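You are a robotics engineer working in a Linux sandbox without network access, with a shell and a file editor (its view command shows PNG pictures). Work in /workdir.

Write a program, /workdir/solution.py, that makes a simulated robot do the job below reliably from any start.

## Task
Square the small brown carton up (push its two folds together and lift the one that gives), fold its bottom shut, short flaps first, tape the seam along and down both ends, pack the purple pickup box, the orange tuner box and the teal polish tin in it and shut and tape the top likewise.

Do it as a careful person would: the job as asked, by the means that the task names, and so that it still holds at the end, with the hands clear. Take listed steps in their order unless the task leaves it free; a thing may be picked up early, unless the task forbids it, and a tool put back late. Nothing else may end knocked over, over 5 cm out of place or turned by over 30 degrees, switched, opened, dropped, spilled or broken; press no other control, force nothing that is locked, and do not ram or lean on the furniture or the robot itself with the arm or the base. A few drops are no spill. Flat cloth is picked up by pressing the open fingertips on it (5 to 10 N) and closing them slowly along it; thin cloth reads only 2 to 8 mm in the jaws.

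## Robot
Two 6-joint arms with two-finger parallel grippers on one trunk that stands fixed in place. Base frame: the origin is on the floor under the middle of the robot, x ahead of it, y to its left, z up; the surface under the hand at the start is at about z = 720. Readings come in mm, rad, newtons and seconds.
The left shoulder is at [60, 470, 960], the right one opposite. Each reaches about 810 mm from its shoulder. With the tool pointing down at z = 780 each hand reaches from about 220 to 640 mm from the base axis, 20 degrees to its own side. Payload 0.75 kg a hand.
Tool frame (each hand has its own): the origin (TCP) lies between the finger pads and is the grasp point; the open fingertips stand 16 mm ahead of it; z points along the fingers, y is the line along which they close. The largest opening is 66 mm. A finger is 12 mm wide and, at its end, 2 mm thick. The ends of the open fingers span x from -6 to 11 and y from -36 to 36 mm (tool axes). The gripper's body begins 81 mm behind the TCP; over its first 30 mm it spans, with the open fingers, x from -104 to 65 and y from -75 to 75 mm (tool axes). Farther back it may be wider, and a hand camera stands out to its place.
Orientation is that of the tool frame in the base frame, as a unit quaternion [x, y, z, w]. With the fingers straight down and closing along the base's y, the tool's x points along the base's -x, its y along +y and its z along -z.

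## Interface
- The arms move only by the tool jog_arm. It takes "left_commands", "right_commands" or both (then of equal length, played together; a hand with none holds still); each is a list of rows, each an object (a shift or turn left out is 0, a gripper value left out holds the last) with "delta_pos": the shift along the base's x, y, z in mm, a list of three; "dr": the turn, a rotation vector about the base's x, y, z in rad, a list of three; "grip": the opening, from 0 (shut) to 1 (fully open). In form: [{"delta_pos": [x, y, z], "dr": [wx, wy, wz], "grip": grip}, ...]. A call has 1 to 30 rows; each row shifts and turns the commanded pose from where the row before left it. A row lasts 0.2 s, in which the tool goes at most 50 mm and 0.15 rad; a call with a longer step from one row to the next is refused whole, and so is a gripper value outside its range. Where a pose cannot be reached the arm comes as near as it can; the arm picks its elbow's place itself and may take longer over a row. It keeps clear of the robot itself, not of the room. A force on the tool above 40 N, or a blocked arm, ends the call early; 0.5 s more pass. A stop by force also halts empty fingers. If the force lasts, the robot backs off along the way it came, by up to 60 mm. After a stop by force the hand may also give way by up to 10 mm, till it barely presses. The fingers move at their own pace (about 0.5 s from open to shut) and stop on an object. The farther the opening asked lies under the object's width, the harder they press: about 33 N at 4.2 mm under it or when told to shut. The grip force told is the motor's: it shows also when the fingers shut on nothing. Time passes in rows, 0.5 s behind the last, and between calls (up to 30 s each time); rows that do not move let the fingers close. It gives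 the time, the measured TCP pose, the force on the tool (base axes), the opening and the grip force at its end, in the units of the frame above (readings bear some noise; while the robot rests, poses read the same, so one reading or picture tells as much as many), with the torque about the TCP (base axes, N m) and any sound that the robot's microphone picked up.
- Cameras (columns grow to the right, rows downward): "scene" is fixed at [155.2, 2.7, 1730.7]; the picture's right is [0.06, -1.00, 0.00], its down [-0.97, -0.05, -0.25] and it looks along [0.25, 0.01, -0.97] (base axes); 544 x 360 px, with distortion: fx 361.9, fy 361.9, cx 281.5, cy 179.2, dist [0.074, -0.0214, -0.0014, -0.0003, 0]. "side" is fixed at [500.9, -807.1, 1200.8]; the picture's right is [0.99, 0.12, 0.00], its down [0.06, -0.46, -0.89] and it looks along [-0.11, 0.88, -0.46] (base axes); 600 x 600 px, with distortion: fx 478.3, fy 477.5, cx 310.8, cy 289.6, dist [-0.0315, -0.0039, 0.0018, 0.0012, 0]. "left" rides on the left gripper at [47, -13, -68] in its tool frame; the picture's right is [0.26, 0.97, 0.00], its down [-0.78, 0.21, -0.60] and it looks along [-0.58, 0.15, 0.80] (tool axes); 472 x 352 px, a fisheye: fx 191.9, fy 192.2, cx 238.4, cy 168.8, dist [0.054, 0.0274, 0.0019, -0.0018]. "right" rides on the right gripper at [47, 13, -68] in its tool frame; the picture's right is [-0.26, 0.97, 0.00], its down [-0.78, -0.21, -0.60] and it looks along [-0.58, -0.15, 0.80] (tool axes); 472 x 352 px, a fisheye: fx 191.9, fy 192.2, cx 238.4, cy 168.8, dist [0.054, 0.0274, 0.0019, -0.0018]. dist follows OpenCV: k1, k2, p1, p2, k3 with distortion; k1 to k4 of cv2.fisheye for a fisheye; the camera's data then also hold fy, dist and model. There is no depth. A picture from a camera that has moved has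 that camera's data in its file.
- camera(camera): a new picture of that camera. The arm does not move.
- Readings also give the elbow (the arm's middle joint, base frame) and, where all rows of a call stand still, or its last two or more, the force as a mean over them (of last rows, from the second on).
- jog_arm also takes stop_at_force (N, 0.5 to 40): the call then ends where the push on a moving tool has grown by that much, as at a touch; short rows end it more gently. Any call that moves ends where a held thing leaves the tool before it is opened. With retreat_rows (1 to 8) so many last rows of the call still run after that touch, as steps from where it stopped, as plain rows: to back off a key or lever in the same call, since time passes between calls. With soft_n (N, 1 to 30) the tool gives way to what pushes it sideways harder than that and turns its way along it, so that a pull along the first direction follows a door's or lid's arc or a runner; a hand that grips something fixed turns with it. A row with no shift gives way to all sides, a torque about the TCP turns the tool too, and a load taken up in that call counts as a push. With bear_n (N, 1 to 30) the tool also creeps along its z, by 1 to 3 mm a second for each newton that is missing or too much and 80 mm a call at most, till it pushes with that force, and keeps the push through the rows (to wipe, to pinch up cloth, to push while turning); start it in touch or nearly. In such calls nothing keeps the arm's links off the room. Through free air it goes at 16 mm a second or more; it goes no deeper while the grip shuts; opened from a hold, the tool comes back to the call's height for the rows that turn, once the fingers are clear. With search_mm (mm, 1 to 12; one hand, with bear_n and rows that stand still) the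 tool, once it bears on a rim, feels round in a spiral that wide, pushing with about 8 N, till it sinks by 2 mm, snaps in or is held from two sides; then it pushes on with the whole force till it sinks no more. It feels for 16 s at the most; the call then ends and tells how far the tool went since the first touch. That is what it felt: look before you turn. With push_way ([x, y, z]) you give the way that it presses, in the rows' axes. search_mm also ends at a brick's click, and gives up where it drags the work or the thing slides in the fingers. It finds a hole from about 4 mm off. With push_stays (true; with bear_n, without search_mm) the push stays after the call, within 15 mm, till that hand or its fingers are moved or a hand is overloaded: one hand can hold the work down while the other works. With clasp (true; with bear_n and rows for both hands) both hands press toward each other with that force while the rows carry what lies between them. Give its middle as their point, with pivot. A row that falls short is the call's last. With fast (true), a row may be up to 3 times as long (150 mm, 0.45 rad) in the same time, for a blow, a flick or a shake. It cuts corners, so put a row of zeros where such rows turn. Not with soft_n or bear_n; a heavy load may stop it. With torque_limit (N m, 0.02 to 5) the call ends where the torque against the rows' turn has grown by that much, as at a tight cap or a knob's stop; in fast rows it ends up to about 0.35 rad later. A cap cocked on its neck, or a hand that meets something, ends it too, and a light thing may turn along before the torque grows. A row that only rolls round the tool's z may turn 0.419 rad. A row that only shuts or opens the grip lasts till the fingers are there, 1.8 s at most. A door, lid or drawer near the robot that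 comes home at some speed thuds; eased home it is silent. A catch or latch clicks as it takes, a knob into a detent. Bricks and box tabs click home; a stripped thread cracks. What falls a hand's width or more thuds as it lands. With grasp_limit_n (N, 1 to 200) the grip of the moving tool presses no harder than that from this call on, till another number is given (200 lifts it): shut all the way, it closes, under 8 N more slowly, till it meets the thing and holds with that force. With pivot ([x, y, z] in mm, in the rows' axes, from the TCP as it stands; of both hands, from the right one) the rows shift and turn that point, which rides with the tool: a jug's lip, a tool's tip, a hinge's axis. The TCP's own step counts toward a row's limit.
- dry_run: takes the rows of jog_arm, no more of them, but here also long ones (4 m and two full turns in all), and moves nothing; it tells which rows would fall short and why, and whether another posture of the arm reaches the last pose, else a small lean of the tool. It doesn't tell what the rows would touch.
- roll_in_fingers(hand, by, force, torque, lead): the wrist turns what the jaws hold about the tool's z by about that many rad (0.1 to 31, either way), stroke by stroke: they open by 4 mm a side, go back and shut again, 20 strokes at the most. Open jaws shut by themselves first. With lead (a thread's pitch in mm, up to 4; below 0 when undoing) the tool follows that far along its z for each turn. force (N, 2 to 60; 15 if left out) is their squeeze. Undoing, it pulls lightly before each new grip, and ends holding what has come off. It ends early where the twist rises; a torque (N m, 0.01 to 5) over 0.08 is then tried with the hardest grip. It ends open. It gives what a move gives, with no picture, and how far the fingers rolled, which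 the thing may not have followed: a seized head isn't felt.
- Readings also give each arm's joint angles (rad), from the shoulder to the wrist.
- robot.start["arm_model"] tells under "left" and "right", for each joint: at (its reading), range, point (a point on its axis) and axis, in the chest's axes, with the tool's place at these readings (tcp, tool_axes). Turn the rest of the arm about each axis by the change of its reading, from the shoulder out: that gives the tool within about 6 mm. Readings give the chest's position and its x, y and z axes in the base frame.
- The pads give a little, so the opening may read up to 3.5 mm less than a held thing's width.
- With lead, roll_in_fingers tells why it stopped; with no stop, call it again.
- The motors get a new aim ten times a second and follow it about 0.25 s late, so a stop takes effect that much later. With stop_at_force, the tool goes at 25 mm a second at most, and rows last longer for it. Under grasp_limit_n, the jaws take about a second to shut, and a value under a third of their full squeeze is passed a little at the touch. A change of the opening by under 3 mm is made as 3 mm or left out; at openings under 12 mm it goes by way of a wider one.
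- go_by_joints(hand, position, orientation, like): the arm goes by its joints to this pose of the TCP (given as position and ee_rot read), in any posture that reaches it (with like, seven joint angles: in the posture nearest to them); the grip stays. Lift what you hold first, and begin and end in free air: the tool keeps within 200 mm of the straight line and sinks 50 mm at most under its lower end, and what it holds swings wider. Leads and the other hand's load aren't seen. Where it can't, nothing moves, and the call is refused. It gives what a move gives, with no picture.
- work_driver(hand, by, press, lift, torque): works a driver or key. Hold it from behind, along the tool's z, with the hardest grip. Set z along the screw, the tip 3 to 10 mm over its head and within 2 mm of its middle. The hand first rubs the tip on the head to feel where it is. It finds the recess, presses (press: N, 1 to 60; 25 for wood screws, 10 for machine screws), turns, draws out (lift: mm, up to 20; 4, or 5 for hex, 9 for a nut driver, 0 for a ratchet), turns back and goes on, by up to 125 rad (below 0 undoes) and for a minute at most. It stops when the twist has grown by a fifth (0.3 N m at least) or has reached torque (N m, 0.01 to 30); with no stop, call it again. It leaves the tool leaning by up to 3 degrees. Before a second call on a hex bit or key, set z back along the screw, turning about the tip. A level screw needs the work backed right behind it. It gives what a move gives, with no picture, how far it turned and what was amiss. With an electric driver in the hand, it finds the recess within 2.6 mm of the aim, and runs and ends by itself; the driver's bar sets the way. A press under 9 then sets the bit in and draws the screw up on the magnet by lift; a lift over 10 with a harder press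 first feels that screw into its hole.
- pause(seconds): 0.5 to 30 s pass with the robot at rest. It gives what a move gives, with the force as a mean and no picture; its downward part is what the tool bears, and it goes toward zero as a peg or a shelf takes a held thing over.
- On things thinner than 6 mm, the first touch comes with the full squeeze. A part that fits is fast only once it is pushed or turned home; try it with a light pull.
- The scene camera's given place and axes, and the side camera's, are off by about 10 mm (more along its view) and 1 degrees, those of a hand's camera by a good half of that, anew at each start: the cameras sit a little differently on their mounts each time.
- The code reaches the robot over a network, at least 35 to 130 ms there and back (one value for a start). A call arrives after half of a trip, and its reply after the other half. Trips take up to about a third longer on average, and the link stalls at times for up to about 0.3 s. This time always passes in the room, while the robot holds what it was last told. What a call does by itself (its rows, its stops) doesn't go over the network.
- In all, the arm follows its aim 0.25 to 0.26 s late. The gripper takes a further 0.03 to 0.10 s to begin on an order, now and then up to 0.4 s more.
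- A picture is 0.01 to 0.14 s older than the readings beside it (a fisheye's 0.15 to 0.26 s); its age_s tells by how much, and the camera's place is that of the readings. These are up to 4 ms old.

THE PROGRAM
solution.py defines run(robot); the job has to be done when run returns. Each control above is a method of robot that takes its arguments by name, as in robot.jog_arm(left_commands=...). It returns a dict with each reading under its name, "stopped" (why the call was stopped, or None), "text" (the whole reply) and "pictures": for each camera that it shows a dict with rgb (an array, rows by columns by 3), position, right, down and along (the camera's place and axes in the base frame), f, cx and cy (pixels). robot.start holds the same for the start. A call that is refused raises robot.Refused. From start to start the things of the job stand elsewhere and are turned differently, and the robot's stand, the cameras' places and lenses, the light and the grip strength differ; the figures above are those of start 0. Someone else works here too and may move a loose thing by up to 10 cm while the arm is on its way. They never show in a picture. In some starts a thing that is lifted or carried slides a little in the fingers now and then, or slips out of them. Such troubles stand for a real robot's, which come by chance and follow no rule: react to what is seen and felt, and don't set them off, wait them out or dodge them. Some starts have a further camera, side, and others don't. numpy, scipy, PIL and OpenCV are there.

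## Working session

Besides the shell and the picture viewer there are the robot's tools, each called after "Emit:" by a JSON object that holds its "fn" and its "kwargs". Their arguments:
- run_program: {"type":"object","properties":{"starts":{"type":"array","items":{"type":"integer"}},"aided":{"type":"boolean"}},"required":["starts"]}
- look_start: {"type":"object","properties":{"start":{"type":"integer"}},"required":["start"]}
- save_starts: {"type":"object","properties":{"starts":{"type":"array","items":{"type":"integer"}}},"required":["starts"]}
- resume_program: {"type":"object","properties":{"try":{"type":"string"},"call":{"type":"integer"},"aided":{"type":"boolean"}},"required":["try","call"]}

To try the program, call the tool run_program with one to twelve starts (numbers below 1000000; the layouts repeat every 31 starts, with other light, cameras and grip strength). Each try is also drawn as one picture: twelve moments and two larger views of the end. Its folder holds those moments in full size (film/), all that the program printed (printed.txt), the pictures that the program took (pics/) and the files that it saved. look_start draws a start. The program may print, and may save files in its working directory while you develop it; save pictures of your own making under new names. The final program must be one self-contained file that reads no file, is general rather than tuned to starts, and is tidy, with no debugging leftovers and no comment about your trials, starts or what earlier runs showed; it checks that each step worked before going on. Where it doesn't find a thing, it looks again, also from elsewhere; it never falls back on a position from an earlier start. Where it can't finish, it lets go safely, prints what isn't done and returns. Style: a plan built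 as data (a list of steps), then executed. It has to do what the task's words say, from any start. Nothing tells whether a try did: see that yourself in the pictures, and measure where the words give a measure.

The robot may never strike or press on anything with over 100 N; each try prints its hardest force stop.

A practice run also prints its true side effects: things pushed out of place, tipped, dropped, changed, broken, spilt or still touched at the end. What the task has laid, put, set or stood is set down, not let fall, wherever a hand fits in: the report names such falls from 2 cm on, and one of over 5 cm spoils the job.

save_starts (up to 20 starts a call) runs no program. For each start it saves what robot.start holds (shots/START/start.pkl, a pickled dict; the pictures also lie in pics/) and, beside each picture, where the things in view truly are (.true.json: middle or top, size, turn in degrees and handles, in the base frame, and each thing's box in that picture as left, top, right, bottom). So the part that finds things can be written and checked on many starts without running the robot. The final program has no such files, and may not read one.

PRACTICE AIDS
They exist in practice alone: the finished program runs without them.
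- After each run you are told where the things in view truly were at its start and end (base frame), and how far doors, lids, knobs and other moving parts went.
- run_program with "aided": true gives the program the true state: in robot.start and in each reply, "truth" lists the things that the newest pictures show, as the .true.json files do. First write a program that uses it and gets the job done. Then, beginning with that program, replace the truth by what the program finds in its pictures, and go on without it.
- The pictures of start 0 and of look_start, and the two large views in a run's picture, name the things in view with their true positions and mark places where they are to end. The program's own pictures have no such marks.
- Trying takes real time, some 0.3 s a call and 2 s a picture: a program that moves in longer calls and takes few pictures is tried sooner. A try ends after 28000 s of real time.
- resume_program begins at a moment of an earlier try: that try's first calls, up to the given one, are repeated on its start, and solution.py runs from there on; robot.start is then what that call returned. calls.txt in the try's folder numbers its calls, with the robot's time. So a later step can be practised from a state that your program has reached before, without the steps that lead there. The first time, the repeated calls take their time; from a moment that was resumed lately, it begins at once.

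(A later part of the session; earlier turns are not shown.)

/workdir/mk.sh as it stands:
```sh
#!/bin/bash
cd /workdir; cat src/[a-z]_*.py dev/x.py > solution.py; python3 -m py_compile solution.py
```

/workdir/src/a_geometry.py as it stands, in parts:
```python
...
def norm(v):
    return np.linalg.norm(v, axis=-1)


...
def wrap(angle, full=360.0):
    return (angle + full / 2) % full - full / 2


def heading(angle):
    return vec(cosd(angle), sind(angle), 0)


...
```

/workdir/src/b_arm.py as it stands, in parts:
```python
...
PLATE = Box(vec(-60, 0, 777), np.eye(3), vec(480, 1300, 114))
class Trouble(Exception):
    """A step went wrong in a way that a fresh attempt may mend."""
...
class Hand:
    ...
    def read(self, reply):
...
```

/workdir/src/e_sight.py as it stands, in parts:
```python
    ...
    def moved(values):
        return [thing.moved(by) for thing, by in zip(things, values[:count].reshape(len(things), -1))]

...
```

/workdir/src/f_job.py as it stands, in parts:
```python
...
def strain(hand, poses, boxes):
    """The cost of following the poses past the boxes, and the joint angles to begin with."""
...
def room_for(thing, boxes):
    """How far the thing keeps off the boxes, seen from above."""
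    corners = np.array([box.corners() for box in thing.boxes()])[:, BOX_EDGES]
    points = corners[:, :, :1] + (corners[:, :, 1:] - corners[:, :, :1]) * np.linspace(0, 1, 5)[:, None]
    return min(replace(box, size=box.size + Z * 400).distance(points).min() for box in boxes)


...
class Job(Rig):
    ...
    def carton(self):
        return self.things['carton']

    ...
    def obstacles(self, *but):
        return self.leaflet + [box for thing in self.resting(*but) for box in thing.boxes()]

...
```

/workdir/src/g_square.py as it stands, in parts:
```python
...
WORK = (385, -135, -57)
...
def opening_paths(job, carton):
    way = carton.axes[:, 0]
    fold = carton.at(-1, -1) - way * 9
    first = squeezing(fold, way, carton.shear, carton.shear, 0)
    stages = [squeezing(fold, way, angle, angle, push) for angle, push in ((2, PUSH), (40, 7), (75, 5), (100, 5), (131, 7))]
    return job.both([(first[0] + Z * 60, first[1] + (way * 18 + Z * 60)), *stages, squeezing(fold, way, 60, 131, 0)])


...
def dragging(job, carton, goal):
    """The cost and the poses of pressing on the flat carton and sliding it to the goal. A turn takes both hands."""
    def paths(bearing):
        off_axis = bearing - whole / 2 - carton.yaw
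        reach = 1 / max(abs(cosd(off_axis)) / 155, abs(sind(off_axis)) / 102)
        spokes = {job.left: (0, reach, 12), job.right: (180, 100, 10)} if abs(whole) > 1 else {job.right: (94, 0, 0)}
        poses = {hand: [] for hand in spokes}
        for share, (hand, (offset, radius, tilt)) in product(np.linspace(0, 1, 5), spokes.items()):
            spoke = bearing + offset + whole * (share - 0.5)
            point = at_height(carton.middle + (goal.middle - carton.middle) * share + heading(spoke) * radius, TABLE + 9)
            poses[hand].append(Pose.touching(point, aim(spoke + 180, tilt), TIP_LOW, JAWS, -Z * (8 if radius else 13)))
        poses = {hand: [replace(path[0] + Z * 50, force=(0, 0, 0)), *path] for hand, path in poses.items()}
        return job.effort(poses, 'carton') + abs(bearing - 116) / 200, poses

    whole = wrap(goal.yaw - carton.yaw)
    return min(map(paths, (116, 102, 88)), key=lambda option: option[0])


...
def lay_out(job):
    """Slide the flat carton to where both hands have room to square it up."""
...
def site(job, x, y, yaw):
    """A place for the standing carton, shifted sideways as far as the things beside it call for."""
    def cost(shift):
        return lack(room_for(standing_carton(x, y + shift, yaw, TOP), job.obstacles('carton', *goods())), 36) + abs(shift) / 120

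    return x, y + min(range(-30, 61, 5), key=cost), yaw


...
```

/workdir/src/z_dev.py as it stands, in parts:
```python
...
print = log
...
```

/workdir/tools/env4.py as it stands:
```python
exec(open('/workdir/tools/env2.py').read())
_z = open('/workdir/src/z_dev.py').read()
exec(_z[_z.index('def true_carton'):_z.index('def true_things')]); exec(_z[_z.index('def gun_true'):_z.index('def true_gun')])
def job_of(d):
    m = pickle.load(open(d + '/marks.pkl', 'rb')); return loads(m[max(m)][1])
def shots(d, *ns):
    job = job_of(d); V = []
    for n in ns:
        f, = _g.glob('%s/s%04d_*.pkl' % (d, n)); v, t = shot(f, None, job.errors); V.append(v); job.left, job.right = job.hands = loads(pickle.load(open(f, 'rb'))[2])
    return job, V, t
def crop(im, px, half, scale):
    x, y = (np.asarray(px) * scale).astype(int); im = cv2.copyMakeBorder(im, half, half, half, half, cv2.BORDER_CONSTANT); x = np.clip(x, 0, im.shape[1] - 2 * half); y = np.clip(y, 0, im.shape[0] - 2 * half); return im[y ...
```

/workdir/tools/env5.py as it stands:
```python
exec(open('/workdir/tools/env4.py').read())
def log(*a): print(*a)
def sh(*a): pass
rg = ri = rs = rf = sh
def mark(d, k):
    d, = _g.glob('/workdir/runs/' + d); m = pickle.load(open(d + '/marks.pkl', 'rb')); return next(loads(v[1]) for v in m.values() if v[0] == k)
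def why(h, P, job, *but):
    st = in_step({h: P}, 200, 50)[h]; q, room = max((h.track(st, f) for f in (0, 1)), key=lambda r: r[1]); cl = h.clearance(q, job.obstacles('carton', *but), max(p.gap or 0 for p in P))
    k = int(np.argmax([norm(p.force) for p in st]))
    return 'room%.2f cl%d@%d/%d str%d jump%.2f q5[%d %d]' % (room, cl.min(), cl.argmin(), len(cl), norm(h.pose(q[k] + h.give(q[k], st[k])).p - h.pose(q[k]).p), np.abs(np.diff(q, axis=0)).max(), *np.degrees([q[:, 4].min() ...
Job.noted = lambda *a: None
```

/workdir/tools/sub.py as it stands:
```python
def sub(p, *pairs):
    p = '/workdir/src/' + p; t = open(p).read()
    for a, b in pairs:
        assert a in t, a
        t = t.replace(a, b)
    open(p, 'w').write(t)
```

```bash
cd /workdir && cat > tools/t_lay.py <<'EOF'
exec(open('/workdir/tools/env5.py').read())
import sys
VERB = False
def simulate(job, rng):
    steps = []
    def drag(job, goal):
        cost, paths = dragging(job, job.carton, goal)
        worst = max(strain(h, p, job.obstacles('carton'))[0] for h, p in paths.items())
        c = job.carton; room = min(room_for(c.moved(np.r_[(goal.middle - c.middle)[:2], wrap(goal.yaw - c.yaw)] * s), job.obstacles('carton')) for s in np.linspace(0.3, 1, 5))
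        steps.append('(%d %d %d c%.1f r%d)' % (*goal.middle[:2], goal.yaw, worst, room)); steps_cost.append((worst, room))
        if worst > 2.5: raise Trouble('no room')
        way = (goal.middle - c.middle)[:2]
        job.things['carton'] = goal.moved([*(rng.normal(0, 3.5, 2) - way / max(norm(way), 10) * rng.uniform(0, 9)), rng.normal(0, 1.2)])
    def slide_gun(job, g): job.things['gun'] = g; steps.append('gun')
    globals().update(drag=drag, slide_gun=slide_gun, log=lambda *a: VERB and print(*a)); steps_cost = []
    job.work = site(job, *WORK)
    try:
        lay_out(job)
        worst = max(strain(h, p, job.obstacles('carton'))[0] for h, p in opening_paths(job, job.carton).items())
        return worst < 2.5, 'open %.1f' % worst, steps, steps_cost
    except Trouble as e: return False, str(e), steps, steps_cost
def layouts():
    seen = {}
    for d in sorted(_g.glob('/workdir/runs/09[2345]_start*')): seen[int(d.split('start')[-1]) % 31] = d.split('/')[-1]
    return seen
if __name__ == '__main__':
    part, reps = int(sys.argv[1]), int(sys.argv[2]); only = [int(a) for a in sys.argv[3:]]
    for lay, d in sorted(layouts().items()):
        if only and lay not in only or not only and lay % 2 != part: continue
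        rng = np.random.default_rng(lay * 2 + part); out = []
        for k in range(reps):
            job = mark(d, 1)
            while k:
                c = job.carton.moved([*heading(rng.uniform(0, 360))[:2] * rng.uniform(30, 100), rng.normal(0, 3)])
                if room_for(c, [PLATE, *job.obstacles('carton')]) > 3: job.things['carton'] = c; break
            c = job.carton; ok, msg, steps, costs = simulate(job, rng)
            out.append('%d' % len(steps) if ok else 'X')
            if not ok or any(w > 1.6 or r < 0 for w, r in costs): print('  ', lay, c.middle[:2].round(), round(c.yaw), msg, *steps, flush=True)
        print(lay, *out, flush=True)
EOF
time (OMP_NUM_THREADS=1 python3 tools/t_lay.py 0 4 23 & OMP_NUM_THREADS=1 python3 tools/t_lay.py 1 4 23; wait); awk '$1>=55 && $1<=110' runs/095_start139/log.txt | cut -c1-200
```

```text
   23 [ 398. -272.] -103 no room (305 -230 -102 c0.0 r14) (305 -235 -70 c2.8 r7)
   23 [ 398. -272.] -103 no room (305 -230 -102 c0.0 r14) (310 -240 -70 c3.0 r6)
   23 [ 443. -236.] -98 open 0.3 (305 -220 -97 c0.0 r3) (305 -225 -70 c1.3 r1) (418 -261 -69 c0.0 r-4)
   23 [ 449. -282.] -105 open 0.2 (400 -240 -105 c0.0 r9) (400 -240 -70 c1.8 r-7) (410 -265 -67 c0.0 r-2) (410 -265 -67 c0.0 r7)
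   23 [ 428. -278.] -103 no room (305 -230 -102 c0.0 r14) (305 -240 -70 c2.9 r9)
   23 [ 362. -229.] -103 no room (305 -230 -102 c0.0 r14) (305 -230 -70 c3.1 r7)
   23 [ 365. -255.] -105 open 0.1 (400 -240 -105 c0.0 r9) (400 -240 -70 c1.8 r-7) (422 -257 -70 c0.0 r-1)
23 X 4 X 3
   23 [ 464. -266.] -108 open 0.2 (400 -240 -108 c0.0 r8) (400 -240 -70 c2.2 r-7) (426 -253 -72 c0.0 r4)
23 X 3 X 3
56  gauge [-1.3 0.3 0] c[0 0 -1] b[4 -1 -1] p[3 -2 -2] o[3 -1 -1] t[2 -3 0] g[-6 0 0]
56 == 1 square the carton up t119
56  best [448.8 -183.1 -75.6] 0.9 now 4.1
60  look carton m0.73 n149 err [0 -1 -1] th0 C[315 -186 726] d-87 th2
68  ! stopped in row 4 (right hand): the force on the tool passed its limit at 42 N (the readings are from after the 
68 square the carton up: stopped in row 4 (right hand): the force on the tool passed its limit at 42 N (the readings are from after the stop); the commanded pose is now the measured one
68 TROUBLE [('square_up', 1646), ('lay_out', 1633), ('drag', 1588), ('settle', 383)] 
73  l e[0 0 0] f[0 -1 4] r e[1 0 0] f[1 0 4] o62 C[318 -187 726] d-86 th2
81  look carton m0.74 n206 err [-1 0 -1] th0 C[318 -188 726] d-86 th2
81  best [448.8 -183.1 -75.6] 0.9 now 4.1
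85  look carton m0.71 n143 err [-1 -1 -1] th0 C[318 -187 726] d-86 th2
95 slid to [449 -183 726] -75 l e[0 -1 0] f[0 -8 7] r e[0 -2 0] f[-7 -3 20] o65 C[447 -185 726] d-75 th2
101  look carton m0.72 n205 err [0 -1 -1] th0 C[447 -185 726] d-77 th2
104  look carton m0.69 n164 err [0 -2 -1] th0 C[447 -185 726] d-77 th2
110 slid to [457 -175 726] -78 r e[0 0 -1] f[-10 -8 23] C[458 -175 726] d-78 th2
real	0m54.409s
user	1m46.638s
sys	0m0.212s
```

```bash
cd /workdir && cat > /tmp/e2.py <<'EOF'
exec(open('/workdir/tools/sub.py').read())
sub('g_square.py',("    def paths(bearing):\n","    def paths(bearing, lean):\n"),
("{job.left: (0, reach, 12), job.right","{job.left: (0, reach, lean), job.right"),
("+ abs(bearing - 116) / 200, poses","+ abs(bearing - 116) / 200 + (lean - 12) / 60, poses"),
("    return min(map(paths, (116, 102, 88)), key=lambda option: option[0])","    options = product((116, 102, 88), (12, 26)) if abs(whole) > 1 else [(116, 12)]\n    return min((paths(*option) for option in options), key=lambda option: option[0])"))
EOF
python3 /tmp/e2.py; ./mk.sh; time (OMP_NUM_THREADS=1 python3 tools/t_lay.py 0 4 23 & OMP_NUM_THREADS=1 python3 tools/t_lay.py 1 4 23; wait)
```

```text
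23 3 2 2 1
23 3 2 2 2
real	1m5.864s
user	2m9.515s
sys	0m0.072s
```

```bash
cd /workdir && awk '$1>=525 && $1<=560' runs/095_start140/log.txt | cut -c1-170 | grep -v "look carton" | head -14; echo;  awk '$1>=635 && $1<=665' runs/095_start140/log.txt | cut -c1-170 | grep -v "look carton" | head; echo; awk '$1>=885 && $1<=915' runs/095_start128/log.txt | cut -c1-170 | grep -v "look carton"; python3 tools/tape2.py 095
```

```text
526  look purple m0.69 n148 err [1 -1 0]
526  spot [340 45 50] 0 0 0 0.14
529  close purple box 1.41 [1 -1 0]
533 astride l e[14 5 14] f[3 2 21] o66 in [1 2 15] C [-299 277] z [729.0, 792.0] tilt 32 dy0 C[420 -190] d-52 
533 pack the purple box: a finger has landed on the purple box
533 TROUBLE [('pack', 2582), ('pass_on', 2533), ('pick', 2486)] [(533, 'purple pickup box')]
538  l e[14 5 14] f[2 1 24] r e[-1 1 0] f[1 -1 1] C[420 -190 772] d-52 th87 B[90 0 90 90]
548  look purple m0.69 n151 err [1 -1 -1]
552  look purple m0.68 n151 err [2 -1 -1]
552  spot [340 45 50] 0 0 0 0.14
555  close purple box 1.39 [0 -1 0]
559 astride l e[-2 2 -3] f[0 0 1] o66 in [0 -1 9] C [-304 269] z [729.0, 769.0] tilt 0 dy1 C[420 -190] d-52 
560 held l e[-2 2 -4] f[-2 1 0] o54 in [0 2 8] C [-305 267] z [729.0, 769.0] tilt 0 dy0 C[420 -190] d-52 

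636  look orange m0.79 n110 err [0 0 0]
640  look orange m0.79 n111 err [1 0 0]
644  close orange box 0.11 [10 8 0]
644 pack the orange box: the orange box has moved
644 TROUBLE [('pack', 2587), ('pick', 2479), ('check_closely', 1432)] [(533, 'purple pickup box'), (541, 'purple pickup box'), (601, 'purple pickup box'), (642, 'orange t
649  l e[-3 -5 7] f[1 1 2] r e[-5 -2 -13] f[-1 -2 1] C[420 -191 772] d-52 th87
659  look orange m0.75 n115 err [0 -1 -1]
663  look orange m0.75 n115 err [1 0 -1]
663  spot [340 45 50] 0 -12 0 0.06

888  look orange m0.80 n45 err [1 -1 -1]
892  look orange m0.76 n45 err [1 -1 -1]
895  close orange box 1.38 [2 0 0]
898 astride r e[0 0 -1] f[-2 -3 0] o66 in [72 -8 -17] C [-210 37] z [720.0, 765.0] tilt 0 dy0 C[415 -192] d-52 
899 pack the orange box: the orange box is not between the fingers
899 TROUBLE [('pack', 2587), ('pick', 2487), ('grasp', 1385)] [(360, 'blue flannel'), (854, 'purple pickup box'), (896, 'orange tuner box')]
904  l e[-3 -2 6] f[0 0 1] r e[1 1 0] f[-1 0 0] o0 C[415 -192 772] d-52 th87
914  look orange m0.71 n54 err [2 0 -2]
128@320 TROUBLE settle
128@439 <-2,1> w-3 w1 <-4,2> t-10 t-10 t-12 t-15 t-19 <6,-15> e-23 e-23 e-26 e-31!124 S e-31 e-31 e-29 e-28 e-7 e-6 e-5 e-2 e1 S TROUBLE move
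128@593 <0,-2> w-7 w-4 <-1,4> t0 t-1 t-3 t0 t-1 <528,-932> e-6 e-3 e-2 S s12 l12 r12
128@1172 <0,0> S w-2 S w0 <-1,7> t-3 t-2 t0 t2 t0 <499,-724> e-2 e-2 S e-2 S s12 l12 r12
130@337 <-1,-1> w2 w0 <1,-4> t-8 t-9 t-7 t-4 t-10 <5,-1> e-15 e-13 e-10 S s12 l12 r12
130@835 <-4,-3> w1 S w-3 <0,-5> t-11 t-11 t-12 t-3 t-2 <6,0> e-3 e-4 S e-3 S s12 l12 r12
133@294 <-4,0> w-1 w3 <-4,7> t-1 t2 t3 t-1 t-4 <0,-1> e-8 e-10 e-7 e-7 S e-8 e-8!125 TROUBLE send
133@844 <-3,0> w6 S w5 <-4,6> t5 t4 t6 t4 t4 <0,4> e-2 e0 S e1 S s12 l12 r12
134@316 <0,-3> w0 w1 <0,2> t-4 t-4 t-2 t0 t-3 <4,3> e-6 e-4 e-3 S s12 l12 r12
134@803 <0,-1> w-4 S w-1 <-1,1> t2 t2 t4 t1 t0 <4,2> e-4 e-4 S e-3 S s12 l12 r12
136@292 <0,0> w1 w3 <-1,7> t0 t0 t1 t-4 t-5 <1,2> e-8 e-10 e-9 e-9 e-8 S s12 l12 r12
136@798 <0,1> w5 S w5 <0,1> t-1 t-3 t-1 t-1 <2,-3> e-7 e-4 S e-4 S TROUBLE move
139@332 <-3,3> w-3 w-3 <-4,0> t-13 t-12 t-26 S t-72 t-67 <-2,25> e-78!129 e-77!128 e-80!130 TROUBLE land_on_second_end
139@455 TROUBLE move
139@543 <-2,5> w-2 w-2 <-4,1> t-15 t-15 t-52 S t-4 t0 <674,-675> e-9 e-10 e-11 S s7 TROUBLE tape
139@660 <-2,1> w-3 w-3 <-4,3> t-3 t-5 t-9 t-11 t-9 <599,-585> e-11 e-9 e-7 S e-8 s12 l12 r12
139@1187 <-2,4> w2 S w4 <-5,4> t-1 t-2 t-6 t-7 t-4 <678,-545> e-3 e1 S e-1 S s12 l12 r12
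140@341 <0,-3> w3 w6 <-3,3> t7 t6 t7 t2 t1 <2,1> e-7 e-6 e-5 S s12 l12 r12
140@922 <-1,-2> w5 w4 S w6 <-3,4> t2 t0 t1 t1 t-1 <3,3> e-4 e-3 S e-5 S s12 l12 r12
141@377 <0,-1> w-1 w1 <-1,4> t-3 t-6 t-4 t-1 t-4 <0,4> e-12 e-10 e-8 S s12 l12 r12
141@856 <-2,1> w0 S w2 <-2,5> t-2 t-2 t-1 t-2 t0 <1,0> e-6 e-3 S e-4 S s12 l12 r12
143@290 <-1,-1> w3 w6 <-2,0> t0 t0 t2 t2 t-2 <395,-537> e-2 e1 e1 S s12 l12 r12
143@742 <-1,-3> w9 S w11 <-4,4> t4 t4 t7 t7 t7 <427,-528> e2 e5 S e3 S s12 l12 r12
145@327 <-3,-2> w-1 w1 <-2,-2> t-3 t-4 t0 t-1 t-4 <379,-453> e-4 e-5 e-2 S s12 l12 r12
145@820 <-3,-2> w7 S w10 <-3,-5> t-3 t-1 t-4 t1 <786,-1047> e-8 e-7 S e-6 S s12 l12 r12
151@298 <-2,-1> w-4 w0 <-3,-3> t-4 t-4 t-10 t-17 t-18 <420,-436> e-14 S e-13 e-11 S s11 TROUBLE tape
151@409 <-1,-1> w2 w2 <-4,2> t1 t0 t-1 t2 t-5 <420,-470> e-7 e-7 e-6 S e-8!125 s12 l12 r12
151@923 <-4,-3> w3 S w4 <-2,-1> t-1 t0 t2 t4 <668,-867> e-1 e1 S e3 S s12 l12 r12
```

```bash
cd /workdir && cat src/i_tape.py
```

```text
# ---------------------------------------------------------------------------------------------------------------------
# Taping. The gun runs from the right end to the left one, held from the near side.
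# ---------------------------------------------------------------------------------------------------------------------
TAPING = (388, -148, -49)
PITCH, LIFTED, SEAT = 40, 27, -4.5
ON_TOP, ON_END = 11.5, LONG / 2 + CARD + 12

# Stages of the roller: along the seam, above the flaps, the gun's lean ahead, the push ahead and down, and how far it
# is aimed to the far side to make up for the gun's twisting in the jaws.
READY = [(-190, 50, -10), (-150, 22, -15), (-140, -56, -15, 0, 0, -3)]
FIRST_END = [(-ON_END, -56, -15, 4, 0, -1), (-ON_END, -56, -15, 8, 0, 2), (-ON_END, -4, -15, 8, 0, 6)]
FIRST_CORNER = [(-ON_END, -4, -14, 0, 0, 0), (-135, 24, -14)]
FIRST_HALF = [(-60, ON_TOP, 0, 1, 8, 5), (-12, ON_TOP, 0, 1, 8, 5), (-12, ON_TOP, 0, 0, 8, 4)]
SECOND_HALF = [(40, ON_TOP, 10, 1, 8, 2), (70, ON_TOP, 28, 2, 8, 2), (88, ON_TOP, 45, 1, 7, 3), (108, ON_TOP, 53, 1, 7, 4)]
SECOND_CORNER = [(120, 13, 53, 0, 1, 5), (144, 8, 53, 0, 0, 2)]
SECOND_END = [(ON_END, -16, 54, -4, 0, 3), (ON_END, -16, 54, -8, 0, 7), (ON_END, -35, 54, -8, 1, 11), (ON_END, -62, 48, -8, 1, 13)]
CUT = [(ON_END, -62, 41, -7, 0, 12), (ON_END, -61, 34, -7, 0, 12), (ON_END + 3, -60, 26, -6, 0, 10)]


def held_gun(pitch):
    """The gun in the tool's axes, pitched so far toward the fingertips."""
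    axes = np.column_stack([vec(cosd(pitch), 0, sind(pitch)), -Y, vec(sind(pitch), 0, -cosd(pitch))])
    return Gun(-axes @ Gun.GRIP, axes)


def twisted(held, R, force):
    """The held gun as it prises the jaws apart under its weight and a push of the roller."""
    moment = np.cross(held.point(*Gun.ROLL), R.T @ -Z * held.weight) + np.cross(held.point(*Gun.ROLLER), R.T @ -force)
    angle = np.sign(moment[2]) * np.interp(abs(moment[2]), (0, 300, 600, 1100, 2000), (0, 1.5, 8, 15, 18))
    return held.moved(np.r_[np.zeros(3), held.axes[2] * angle - Y * abs(angle) / 6])


def rolling(carton, held, along, height, lean, ahead=0, down=0, aside=0):
    travel = -carton.axes[:, 0]
    u, w = -Z * cosd(lean) - travel * sind(lean), Z * sind(lean) - travel * cosd(lean)
    axes, force = np.column_stack([u, w, np.cross(u, w)]), travel * ahead - Z * down
    gun = twisted(held, axes @ held.axes.T, force)
    point = carton.middle + Z * (LONG_HINGE + CARD / 2 + height) + travel * along + np.cross(travel, Z) * aside
    return Pose.touching(point, axes @ gun.axes.T, gun.point(*Gun.ROLLER), None, force)


def lifting(gun, pitch, twist, draw=0):
    """The hand's way down to the handle, and up with it while the roller's end stays on the table, drawn so far back."""
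    def raised(steep):
        axes = flat @ turn(Y, steep)
        shift = (flat - axes) @ vec(199, 0, -21) - flat[:, 0] * np.interp(steep, (0, 24), (0, draw))
        return Pose(gun.point(*Gun.GRIP) + shift, axes @ held_gun(min(steep, pitch)).axes.T)

    flat = turn(Z, twist) @ gun.axes
    return [replace(raised(0) + Z * 110, gap=52), *map(raised, np.linspace(0, pitch + LIFTED, 7))]


def carrying(low, ready, held, sense):
    """From the gun's home to the carton, keeping it so steep that it does not pivot in the fingers."""
    before, after = (azimuth(pose.R @ held.axes[:, 2]) for pose in (low, ready))
    whole, hub = (after - before) % 360 - 360 * (sense < 0), ready.p - vec(0, 70, 0)
    start = low + Z * 80
    return [replace(start.turned(Z, whole * share, start.p), p=start.p + (hub - start.p) * (share, share, share ** 0.5))
            for share in np.linspace(0, 1, 7)] + [ready]


def fetching(job, gun, held, twist, draw, sense):
    lift = lifting(gun, 90 - np.degrees(np.arccos(held.axes[2, 0])), twist, draw)
    return lift, carrying(lift[-1], rolling(job.carton, held, *READY[0]), held, sense)


def best_fetch(job, gun, held, limit=16):
    """The twist of the hand against the handle, how far it draws the gun back, and the sense in which the wrist then rolls."""
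    def cost(choice):
        path = sum(fetching(job, gun, held, *choice), [])
        room = job.right.track(in_step({job.right: path}, 200, 50)[job.right], False)[1]
        return lack(room, 0.09) + abs(choice[0]) / 30 + choice[1] / 300

    return min(product(range(-limit, limit + 1, 2), (0, 30, 60, 90), (1, -1)), key=cost)


def holding_down(carton, along, aside, stance, gap):
    """The left hand's way onto the shut flaps, so far along the seam and toward the far side."""
    travel = -carton.axes[:, 0]
    point = carton.middle + Z * (LONG_HINGE + CARD / 2) + travel * along + np.cross(travel, Z) * aside
    pose = Pose.touching(point, aim(carton.yaw + stance[0], *stance[1:]), TIP_LOW, gap)
    return [pose + Z * (25 if aside else 62), replace(pose, force=-Z * 6), replace(pose, force=-Z * 18)]


def gun_below(job):
    """A last look at the lying gun, from just above its handle."""
    before = job.things['gun']
    if not job.spot_in(job.views(job.right, fixed=()), 'gun', before, before.middle, 40) or norm(job.things['gun'].middle - before.middle) > 22:
        raise Trouble('the gun has moved')
    return job.things['gun']


def grip_handle(job, grip, force):
    """Grasp the lying gun. If someone else has moved it, it now belongs where it lies."""
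    if job.gun_left and norm(job.things['gun'].middle - job.gun_left.middle) > 25:
        job.gun_home = job.things['gun']
    job.gun_left = None
    job.settle({job.right: grip + Z * 4}, speed=70)
    job.feel(job.right, grip + -Z * 9)
    job.move({job.right: grip}, speed=20)
    job.grasp(job.right, 'gun', 14, 30, force)


def take_gun(job):
    """Lift the handle in a light grip till the gun has its pitch, then hold it fast and bring it to the carton."""
    hand, held, gun = job.right, held_gun(PITCH), job.things['gun']
    twist, draw, sense = best_fetch(job, gun, held)
    job.reach(hand, sum(fetching(job, gun, held, twist, draw, sense), []), 'gun')
    twist += gun.yaw - gun_below(job).yaw
    (_, grip, *lift), carry = fetching(job, job.things['gun'], held, twist, draw, sense)
    grip_handle(job, grip, 15)
    rg(job, 'grasped %s %s/%s' % (twist, sense, draw))
    hand.held = held
    job.settle({hand: lift}, speed=60, spin=15)
    rg(job, 'raised')
    job.grasp(hand, 'gun', 14, 30)
    job.move({hand: carry}, spin=30)
    rg(job, 'ready')


def put_gun_back(job):
    hand, travel = job.right, -job.carton.axes[:, 0]
    (above, flat, *lift, raised), carry = fetching(job, job.gun_home, hand.held, *best_fetch(job, job.gun_home, hand.held, 20))
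    over = carry[-1] + travel * ((hand.goal.point(hand.held.point(*Gun.ROLLER)) - carry[-1].point()) @ travel)
    nearest = min(range(len(carry)), key=lambda k: norm(turn_between(carry[k].R, hand.goal.R)))
    way = [over + Z * 35, carry[-1] + Z * 35] * (nearest >= len(carry) - 2) + carry[nearest::-1]
    job.move({hand: [*way, raised + Z * 40]}, spin=30)
    job.settle({hand: raised + Z * 3}, speed=30)
    rg(job, 'over home')
    job.grip({hand: 0}, grasp_limit_n=15)
    job.move({hand: lift[::-1]}, speed=50, spin=14)
    hand.held = None
    job.settle({hand: flat + Z * 3}, speed=25)
    rg(job, 'down')
    job.let_go(hand, 52)
    job.things['gun'] = job.gun_home
    job.move({hand: above}, speed=90)


def slide_gun(job, goal):
    """Take the lying gun by its handle and slide it to the goal, turned as nearly like it as the wrist allows."""
    def sliding(gun, twists):
        return [*lifting(gun, 0, twists[0])[:2], lifting(goal, 0, twists[1])[1]]

    hand, gun = job.right, job.things['gun']
    twists = min(product(range(-16, 17, 8), repeat=2),
                 key=lambda twists: job.effort({hand: sliding(gun, twists)}, 'gun') + np.abs(twists).sum() / 50)
    job.reach(hand, sliding(gun, twists), 'gun')
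    _, grip, end = sliding(gun_below(job), twists)
    grip_handle(job, grip, 200)
    job.settle({hand: end}, speed=40, spin=12)
    rg(job, 'slid')
    job.let_go(hand, 52)
    job.things['gun'] = goal
    job.shift({hand: Z * 110}, speed=90)
    job.find_again('gun')


def straighten_gun(job):
    """Slide the gun to where it was taken from, if it has come down elsewhere."""
    for _ in range(3):
        gun, home = job.things['gun'], job.gun_home
        if norm(gun.middle - home.middle) < 34 and abs(wrap(gun.yaw - home.yaw)) < 24:
            job.gun_left = gun
            return
        slide_gun(job, home)
    raise Trouble('the gun does not slide into its place')


def follow_gun(job):
    """See with the right hand's own camera how the gun has shifted in its jaws. A twist in them does not last."""
    hand, (view,) = job.right, job.views(job.right, fixed=())
    gun = before = twisted(hand.held, hand.at.R, np.zeros(3)).carried(hand.at)
    for _ in range(3):
        gun, clear = on_handle(gun, view)
    job.noted('gun', gun, Fit(0, clear, 0, 0, 0))
    if clear > 1.5 and norm(gun.point(*Gun.ROLLER) - before.point(*Gun.ROLLER)) < 45:
        shift, turned = gun.point(*Gun.GRIP) - before.point(*Gun.GRIP), turn_between(before.axes, gun.axes)
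        hand.held = hand.held.moved(np.r_[shift @ before.axes, np.clip(turned @ before.axes, (-45, -45, -1.5), (45, 45, 1.5))])


def look_at_gun(job, seat=0):
    """See how far the gun has slid and pitched in the right hand. Across the handle the jaws seat it."""
    hand, views = job.right, job.views(job.left, fixed=['scene'])
    views[1].leave_out(job.carton.faces()[:4].reshape(-1, 3), 2)
    (slid, _, sunk, pitched, _), share = tinted(twisted(hand.held, hand.at.R, np.zeros(3)).carried(hand.at), views)
    if share < 0.5:
        raise Trouble('the gun does not sit in the hand as it should')
    hand.held = hand.held.moved([slid, seat, sunk, 0, pitched, 0])
    job.noted('gun', twisted(hand.held, hand.at.R, np.zeros(3)).carried(hand.at), Fit(0, share, 0, 0, 0))


def hold_down(job, along, aside, stances, gap, stages):
    """Press the left fingers on the flaps, clear of the right hand and the gun at the stages."""
    left, right = job.hands
    busy = right.track([rolling(job.carton, right.held, *stage) for stage in stages], False)[0]
    boxes = job.obstacles('carton') + [box for q in busy for box in right.boxes(q)]
    stance = min(stances, key=lambda stance: round(strain(left, holding_down(job.carton, along, aside, stance, gap), boxes)[0], 1))
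    job.reach(left, holding_down(job.carton, along, aside, stance, gap), 'carton')
    above, *press = holding_down(job.carton if aside else job.check('carton', left), along, aside, stance, gap)
    job.settle({left: above})
    job.move({left: press}, speed=35)
    sh(job, 'held %s' % (stance,), left)
    job.things['carton'] = job.carton.bent(90, 90, 90, 90)


def roll(job, stages, speed=30, move=Job.move):
    """Take the roller through the stages, with the gun leaning a little less where the arm would be stretched straight."""
    hand = job.right
    for along, height, lean, *push in stages:
        poses = [rolling(job.carton, hand.held, along, height, lean - less, *push) for less in range(6)]
        move(job, {hand: next((pose for pose in poses if hand.span(pose) < 586), poses[-1])}, speed=speed, spin=14)
        rg(job, (along, height, lean, *push))
        if abs(hand.miss @ job.carton.axes[:, 0]) > 34:
            raise Trouble('the roller is not where it should be on the carton')


def land_on_first_end(job):
    roll(job, READY[2:], 60, Job.settle)
    return FIRST_END


def land_on_top(job):
    """Set the roller down just beyond the first edge; farther on, if it drops off the edge. The stages from there on."""
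    for along in (-85, -72, -60):
        roll(job, [(along, 24, -6, 0, 0, 2)], move=Job.settle)
        roll(job, [(along, ON_TOP, -6, 0, 6, 3)])
        if job.right.miss[2] > -5:
            return FIRST_HALF
        roll(job, FIRST_CORNER[-1:])
    raise Trouble('the roller does not come to rest on the flaps')


def land_on_second_end(job):
    """Bring the roller against the second end just under the edge; lower, if it rides up. The stages from there on."""
    for height in (-16, -25, -34):
        roll(job, [(144, height, 53, 0, 0, -1)], move=Job.settle)
        roll(job, [(ON_END - 4, height, 54, 0, 0, 1), (ON_END, height, 54, -3, 0, 3)])
        if job.right.miss @ job.carton.axes[:, 0] < 12:
            return [(stage[0], min(stage[1], height), *stage[2:]) for stage in SECOND_END]
        roll(job, SECOND_CORNER[-1:])
    raise Trouble('the roller does not come to rest on the end')


def lay(job, land, retreat):
    """Land the roller and roll on, listening for the tape coming off the roll. If it stays silent, try to either side."""
    for aside in (-11, 22, -11):
        stages, job.sounds = land(job), ''
        roll(job, stages)
        if 'rip' in job.sounds:
            return
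        roll(job, [retreat])
        job.right.learn(np.cross(Z, job.carton.axes[:, 0]) * aside)
    raise Trouble('the tape does not take hold')


def tape_first_half(job):
    hold_down(job, 40, 0, [(0, 42), (0, 38), (0, 47)], JAWS, FIRST_HALF[-1:])
    roll(job, READY[1:2], 80, Job.settle)
    job.check('carton', job.left)
    look_at_gun(job, SEAT)
    lay(job, land_on_first_end, (-142, -4, -15))
    roll(job, FIRST_CORNER)
    follow_gun(job)
    lay(job, land_on_top, (-14, 28, 0))


def tape_second_half(job):
    left = job.left
    job.release(left)
    job.shift({left: Z * 30 - job.carton.axes[:, 0] * 25}, speed=60)
    job.shift({left: np.cross(Z, job.carton.axes[:, 0]) * 110}, speed=90)
    hold_down(job, 10, 53, product((-45, -55, -35), (54, 48, 60), (-45, 0)), 0, FIRST_HALF[-1:] + SECOND_HALF + CUT[:1])
    roll(job, SECOND_HALF + SECOND_CORNER)
    follow_gun(job)
    lay(job, land_on_second_end, (148, -58, 50))
    roll(job, CUT)


def lift_off(job):
    """Take the gun out and up from wherever it is at the carton, and only then the hand that holds the carton."""
    left, right = job.hands
    gun, carton = twisted(right.held, right.at.R, np.zeros(3)).carried(right.at), job.carton
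    along, aside, height = (gun.point(*Gun.ROLLER) - carton.middle - Z * LONG_HINGE) @ turn(Z, carton.yaw + 180)
    if abs(along) < 175 and abs(aside) < 70 and height < 50:
        out = along if height > -10 and abs(along) < 100 else 160 if along > 0 else -150
        lean = np.degrees(np.arcsin(gun.axes[:, 0] @ carton.axes[:, 0]))
        roll(job, [(out, height + 6, min(lean, 45)), (out, 60, min(lean, 20))], 70)
    job.release(left)
    job.shift({left: Z * np.clip(carton.middle[2] + LONG_HINGE + 75 - left.at.p[2], 0, 60)})
    job.park(left)
    sh(job, 'left off')


def stripe(view, start, end, across):
    """The share of the way from start to end on which a band of strong colour, or of gloss, stands out from the card beside it."""
    def contrast(middle):
        band, beside = abs(offsets - middle) < 16, abs(offsets - middle) > 32
        colour, tone = (np.median(values[:, band], 1) - np.median(values[:, beside], 1) for values in (strength, brightness))
        return colour + tone.clip(0)

    offsets = np.arange(-62, 63, 2.0)
    pixels = view.camera.pixel(np.linspace(start, end, 12)[:, None] + offsets[:, None] * across)
    strength, brightness = sample(view.redness + view.yellowness, pixels), sample(view.tone, pixels)
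    best = max(map(contrast, range(-16, 17, 4)), key=np.mean)
    log('  stripe', view.name, (best * 100).round())
    return np.mean(best > 0.18)


def taped(job):
    """Whether tape shows along the seam and down both ends, and the flaps stay flat."""
    job.park()
    carton = job.carton
    top, along, across = carton.middle + Z * LONG_HINGE, carton.axes[:, 0], np.cross(Z, carton.axes[:, 0])
    if stripe(job.views(fixed=['scene'])[0], top - along * 96, top + along * 96, across) < 1:
        return False
    for hand in job.hands:
        job.reach(hand, [replace(from_end(carton, hand, (0, 48), -90, 70, 30), gap=JAWS)])
    views = job.views(*job.hands)
    job.look('carton', views)
    job.park()
    edges = [top - along * hand.side * (LONG / 2 + CARD) for hand in job.hands]
    shares = [stripe(view, edge - Z * 8, edge - Z * 44, across) for view, edge in zip(views[-2:], edges)]
    return min(shares) > 0.8 and job.carton.upper_bends.min() > 78


def tape(job):
    bring(job, *TAPING)
    if taped(job):
        return
    job.find_again('gun')
    take_gun(job)
    tape_first_half(job)
    tape_second_half(job)
    lift_off(job)
    put_gun_back(job)
    job.find_again('gun')
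    job.see('carton')
    if not taped(job):
        raise Trouble('the tape does not hold the seam and both ends')
```

```bash
cd /workdir && awk '$1>=322 && $1<=400' runs/095_start139/log.txt | cut -c1-150 | grep -v "look carton"; echo; awk '$1>=535 && $1<=580' runs/095_start139/log.txt | cut -c1-150 | grep -v "look carton"
```

```text
325  look gun m0.66 n109 err [-7 -6 -1]
332 grasped 0 1/0 R[-352 -109 -145] L90 t57 y0 in [12 3 0] [0 -41 -2] e[5 -3 0] f[-1 1 0] o22 C[384 -144] d-48 [50 50]
334 raised R[-364 -63 -157] L9 t25 y-17 in [15 3 9] [-1 -5 0] e[0 0 -1] f[3 -5 -2] o22 C[384 -144] d-48 [50 50]
337 ready R[-184 33 26] L-11 t-8 y2 in [19 -2 -1] [0 9 -1] e[0 2 -7] f[-3 5 -4] o22 C[384 -144] d-48 [50 50]
345 held (0, 42) l e[-2 1 3] f[1 -4 26] o65 C[384 -144 841] d-48 th87
347 (-150 22 -15) R[-144 27 5] L-16 t-8 y1 in [19 -2 0] [-2 9 0] e[1 -1 0] f[0 1 -6] o22 C[384 -144] d-48 
354  look gun m0.79 n0 roller err [-3 0 3] [0 1 1]
357 (-140 -56 -15 0 0 -3) R[-137 -7 -58] L-17 t1 y-1 in [17 -2 0] [-2 8 -1] e[3 0 -1] f[3 -3 -5] o22 C[384 -144] d-48 
358 (-120 -56 -15 4 0 -1) R[-119 -2 -59] L-17 t1 y2 in [18 -4 1] [-3 8 4] e[3 1 1] f[-6 4 -4] o23 C[384 -144] d-48 
359 (-120 -56 -15 8 0 2) R[-118 -3 -60] L-16 t2 y2 in [19 -3 1] [-8 5 10] e[5 3 1] f[-10 4 -3] o25 C[384 -144] d-48 
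360  ! heard: rip, rip
360 (-120 -4 -15 8 0 6) R[-121 -3 -10] L-16 t3 y-1 in [19 -3 0] [-12 4 12] e[9 5 2] f[-7 0 -6] o26 C[384 -144] d-48 
361 (-120 -4 -14 0 0 0) R[-141 -14 -16] L-9 t1 y-10 in [21 -3 1] [-10 7 6] e[1 2 1] f[-1 2 -4] o23 C[384 -144] d-48 
362 (-135 24 -14) R[-154 -12 12] L-10 t2 y-5 in [20 -3 1] [-6 7 5] e[0 1 0] f[3 -4 -6] o23 C[384 -144] d-48 
364  look gun m2.01 n0 roller err [-4 6 0] [7 1 1]
367 (-85 24 -6 0 0 2) R[-87 -3 20] L-6 t2 y-3 in [21 -2 3] [-4 7 3] e[0 0 2] f[1 -2 -6] o22 C[384 -144] d-48 
368  ! heard: rip
368 (-85 11 -6 0 6 3) R[-73 -9 13] L-10 t5 y-2 in [21 -2 2] [-2 4 -3] e[-3 2 2] f[-3 3 9] o22 C[384 -144] d-48 
369  ! heard: rip
369 (-60 11 0 1 8 5) R[-45 -11 13] L-4 t6 y1 in [20 -1 3] [0 4 -3] e[0 -2 3] f[-2 3 5] o22 C[384 -144] d-48 
370  ! heard: rip, rip
370 (-12 11 0 1 8 5) R[-1 -13 12] L-3 t6 y0 in [21 -1 3] [-1 3 -2] e[-1 -1 3] f[-2 3 5] o22 C[384 -144] d-48 
371 (-12 11 0 0 8 4) R[-1 -12 12] L-3 t6 y1 in [20 -1 3] [1 3 -2] e[0 0 3] f[0 3 5] o22 C[384 -144] d-48 
379 held (-55, 60, -45) l e[3 3 3] f[0 -4 22] o0 C[384 -144 841] d-48 th87
380 (40 11 10 1 8 2) R[48 -26 13] L8 t10 y4 in [19 -1 3] [1 -1 0] e[0 2 2] f[-1 -3 6] o22 C[384 -144] d-48 
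381  ! heard: snap
381 (70 11 28 2 8 2) R[116 -78 13] L19 t22 y10 in [16 0 2] [-3 -15 0] e[20 -7 -12] f[-2 -2 -5] o22 C[384 -144] d-48 
382 (88 11 45 1 7 3) R[132 -72 -4] L35 t17 y16 in [17 0 3] [-2 -14 0] e[16 -6 -17] f[-4 -3 -6] o22 C[384 -144] d-48 
383 (108 11 53 1 7 4) R[156 -67 -14] L42 t14 y17 in [15 0 2] [-2 -14 0] e[16 -6 -21] f[-3 -4 -5] o22 C[384 -144] d-48 
384 (120 13 53 0 1 5) R[135 -66 20] L52 t16 y16 in [16 1 2] [-2 -14 -1] e[-1 2 -1] f[-5 -4 -5] o22 C[384 -144] d-48 
385 (144 8 53 0 0 2) R[154 -67 22] L54 t16 y15 in [15 0 3] [-3 -13 0] e[-4 3 4] f[-6 -4 -5] o22 C[384 -144] d-48 
387  look gun m1.00 n0 roller err [-2 -11 25] [4 -9 -4]
390 (144 -16 53 0 0 -1) R[157 -75 -8] L54 t16 y16 in [15 0 3] [-2 -14 -1] e[-1 -1 -2] f[7 4 -4] o22 C[384 -144] d-48 
391 (116 -16 54 0 0 1) R[129 -73 -12] L55 t16 y16 in [16 1 3] [-3 -14 -1] e[-1 -1 -6] f[6 4 -5] o22 C[384 -144] d-48 
392 (120 -16 54 -3 0 3) R[126 -68 -5] L57 t17 y14 in [17 1 3] [-1 -14 -4] e[-3 1 -2] f[-1 -3 -5] o23 C[384 -144] d-48 
393 (120 -16 54 -4 0 3) R[127 -70 -9] L56 t17 y15 in [17 1 2] [0 -15 -7] e[-6 2 -3] f[7 4 -4] o23 C[384 -144] d-48 
394 (120 -16 54 -8 0 7) R[129 -78 -7] L55 t16 y23 in [16 1 2] [7 -21 -13] e[-19 3 3] f[6 1 -4] o26 C[384 -144] d-48 
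395 (120 -35 54 -8 1 11) R[128 -77 -24] L55 t17 y23 in [17 1 2] [7 -22 -13] e[-22 3 5] f[4 1 -2] o26 C[384 -144] d-48 
396 (120 -62 48 -8 1 13) R[130 -80 -47] L51 t19 y22 in [17 1 2] [7 -23 -14] e[-19 2 5] f[10 4 -4] o26 C[384 -144] d-48 
397 (148 -58 50) R[192 -77 -72] L40 t15 y19 in [17 1 3] [3 -16 -10] e[0 -1 -2] f[-5 -3 -5] o25 C[384 -144] d-48 
400 (144 -16 53 0 0 -1) R[186 -87 -29] L42 t14 y20 in [22 2 12] [3 -17 -10] e[-2 1 1] f[1 0 -3] o24 C[384 -144] d-48 

537  look gun m0.60 n96 err [-7 -4 0]
543 grasped 15 1/0 R[-386 -116 -145] L90 t57 y0 in [8 5 4] [4 -40 -11] e[1 -2 -4] f[-1 1 1] o25 C[384 -144] d-48 
546 raised R[-368 -52 -158] L10 t20 y-16 in [12 4 14] [-8 1 0] e[-1 -1 0] f[1 -2 -5] o23 C[384 -144] d-48 
549 ready R[-183 13 35] L-12 t-5 y0 in [15 -2 2] [-2 7 -1] e[0 -3 0] f[-4 4 -2] o22 C[384 -144] d-48 
558 held (0, 42) l e[-4 2 2] f[-3 4 29] C[384 -147 841] d-48 th87
561 (-150 22 -15) R[-141 19 9] L-17 t-5 y2 in [15 -2 2] [-1 7 -1] e[-1 0 1] f[0 1 -3] o22 C[384 -147] d-48 
568  look gun m0.80 n0 roller err [-2 1 5] [-1 0 1]
570 (-140 -56 -15 0 0 -3) R[-140 -6 -57] L-17 t1 y-3 in [13 -3 3] [-3 7 -1] e[-1 0 -1] f[3 -3 -5] o22 C[384 -147] d-48 
571 (-120 -56 -15 4 0 -1) R[-118 4 -60] L-18 t2 y3 in [15 -4 3] [-2 7 5] e[3 1 0] f[-7 4 -3] o23 C[384 -147] d-48 
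572 (-120 -56 -15 8 0 2) R[-119 -2 -62] L-17 t2 y-1 in [16 -3 4] [-11 3 11] e[5 3 -1] f[-10 3 -3] o26 C[384 -147] d-48 
573  ! heard: rip, rip
573 (-120 -4 -15 8 0 6) R[-118 -2 -10] L-18 t3 y-4 in [16 -3 3] [-14 1 12] e[9 5 1] f[-8 0 -8] o26 C[384 -147] d-48 
574 (-120 -4 -14 0 0 0) R[-138 -9 -18] L-11 t2 y-7 in [17 -4 3] [-8 5 6] e[0 1 -1] f[-1 1 -6] o22 C[384 -147] d-48 
575 (-135 24 -14) R[-154 -6 11] L-11 t2 y-6 in [17 -3 3] [-7 5 5] e[0 2 0] f[3 -4 -6] o22 C[384 -147] d-48 
577  look gun m2.49 n0 roller err [-4 5 1] [7 1 1]
580 (-85 24 -6 0 0 2) R[-89 -6 16] L-5 t3 y-8 in [18 -3 5] [-9 5 4] e[1 0 0] f[-1 0 -5] o22 C[384 -147] d-48 
```

```bash
cd /workdir && ls && wc -l src/*.py && cat final.sh mk.sh && ls runs | tail -15
```

```text
__pycache__
b.sh
bak_src_082
bak_src_083
bak_src_087
bak_src_093
bak_src_094
build.sh
dev
final.sh
mk.sh
pics
runs
shots
solution.py
src
src_bak_063
start0
tools
view
    90 src/a_geometry.py
   370 src/b_arm.py
   256 src/c_vision.py
   272 src/d_things.py
   289 src/e_sight.py
   232 src/f_job.py
   264 src/g_square.py
   231 src/h_flaps.py
   342 src/i_tape.py
   259 src/j_pack.py
   109 src/k_fallen.py
    90 src/y_plan.py
   136 src/z_dev.py
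  2940 total
#!/bin/bash
# the clean program: the source without the harness and its log lines
cd /workdir; cat src/[a-y]_*.py | grep -vE '^\s*(sh|rg|ri|rs|rf|log)\(|\.noted(_trouble)?\(|# dev$' > solution.py; python3 -m py_compile solution.py && wc -l solution.py
#!/bin/bash
cd /workdir; cat src/[a-z]_*.py dev/x.py > solution.py; python3 -m py_compile solution.py
094_start138
094_start150
094_start96
095_start128
095_start130
095_start133
095_start134
095_start136
095_start139
095_start140
095_start141
095_start143
095_start145
095_start147
095_start151
```

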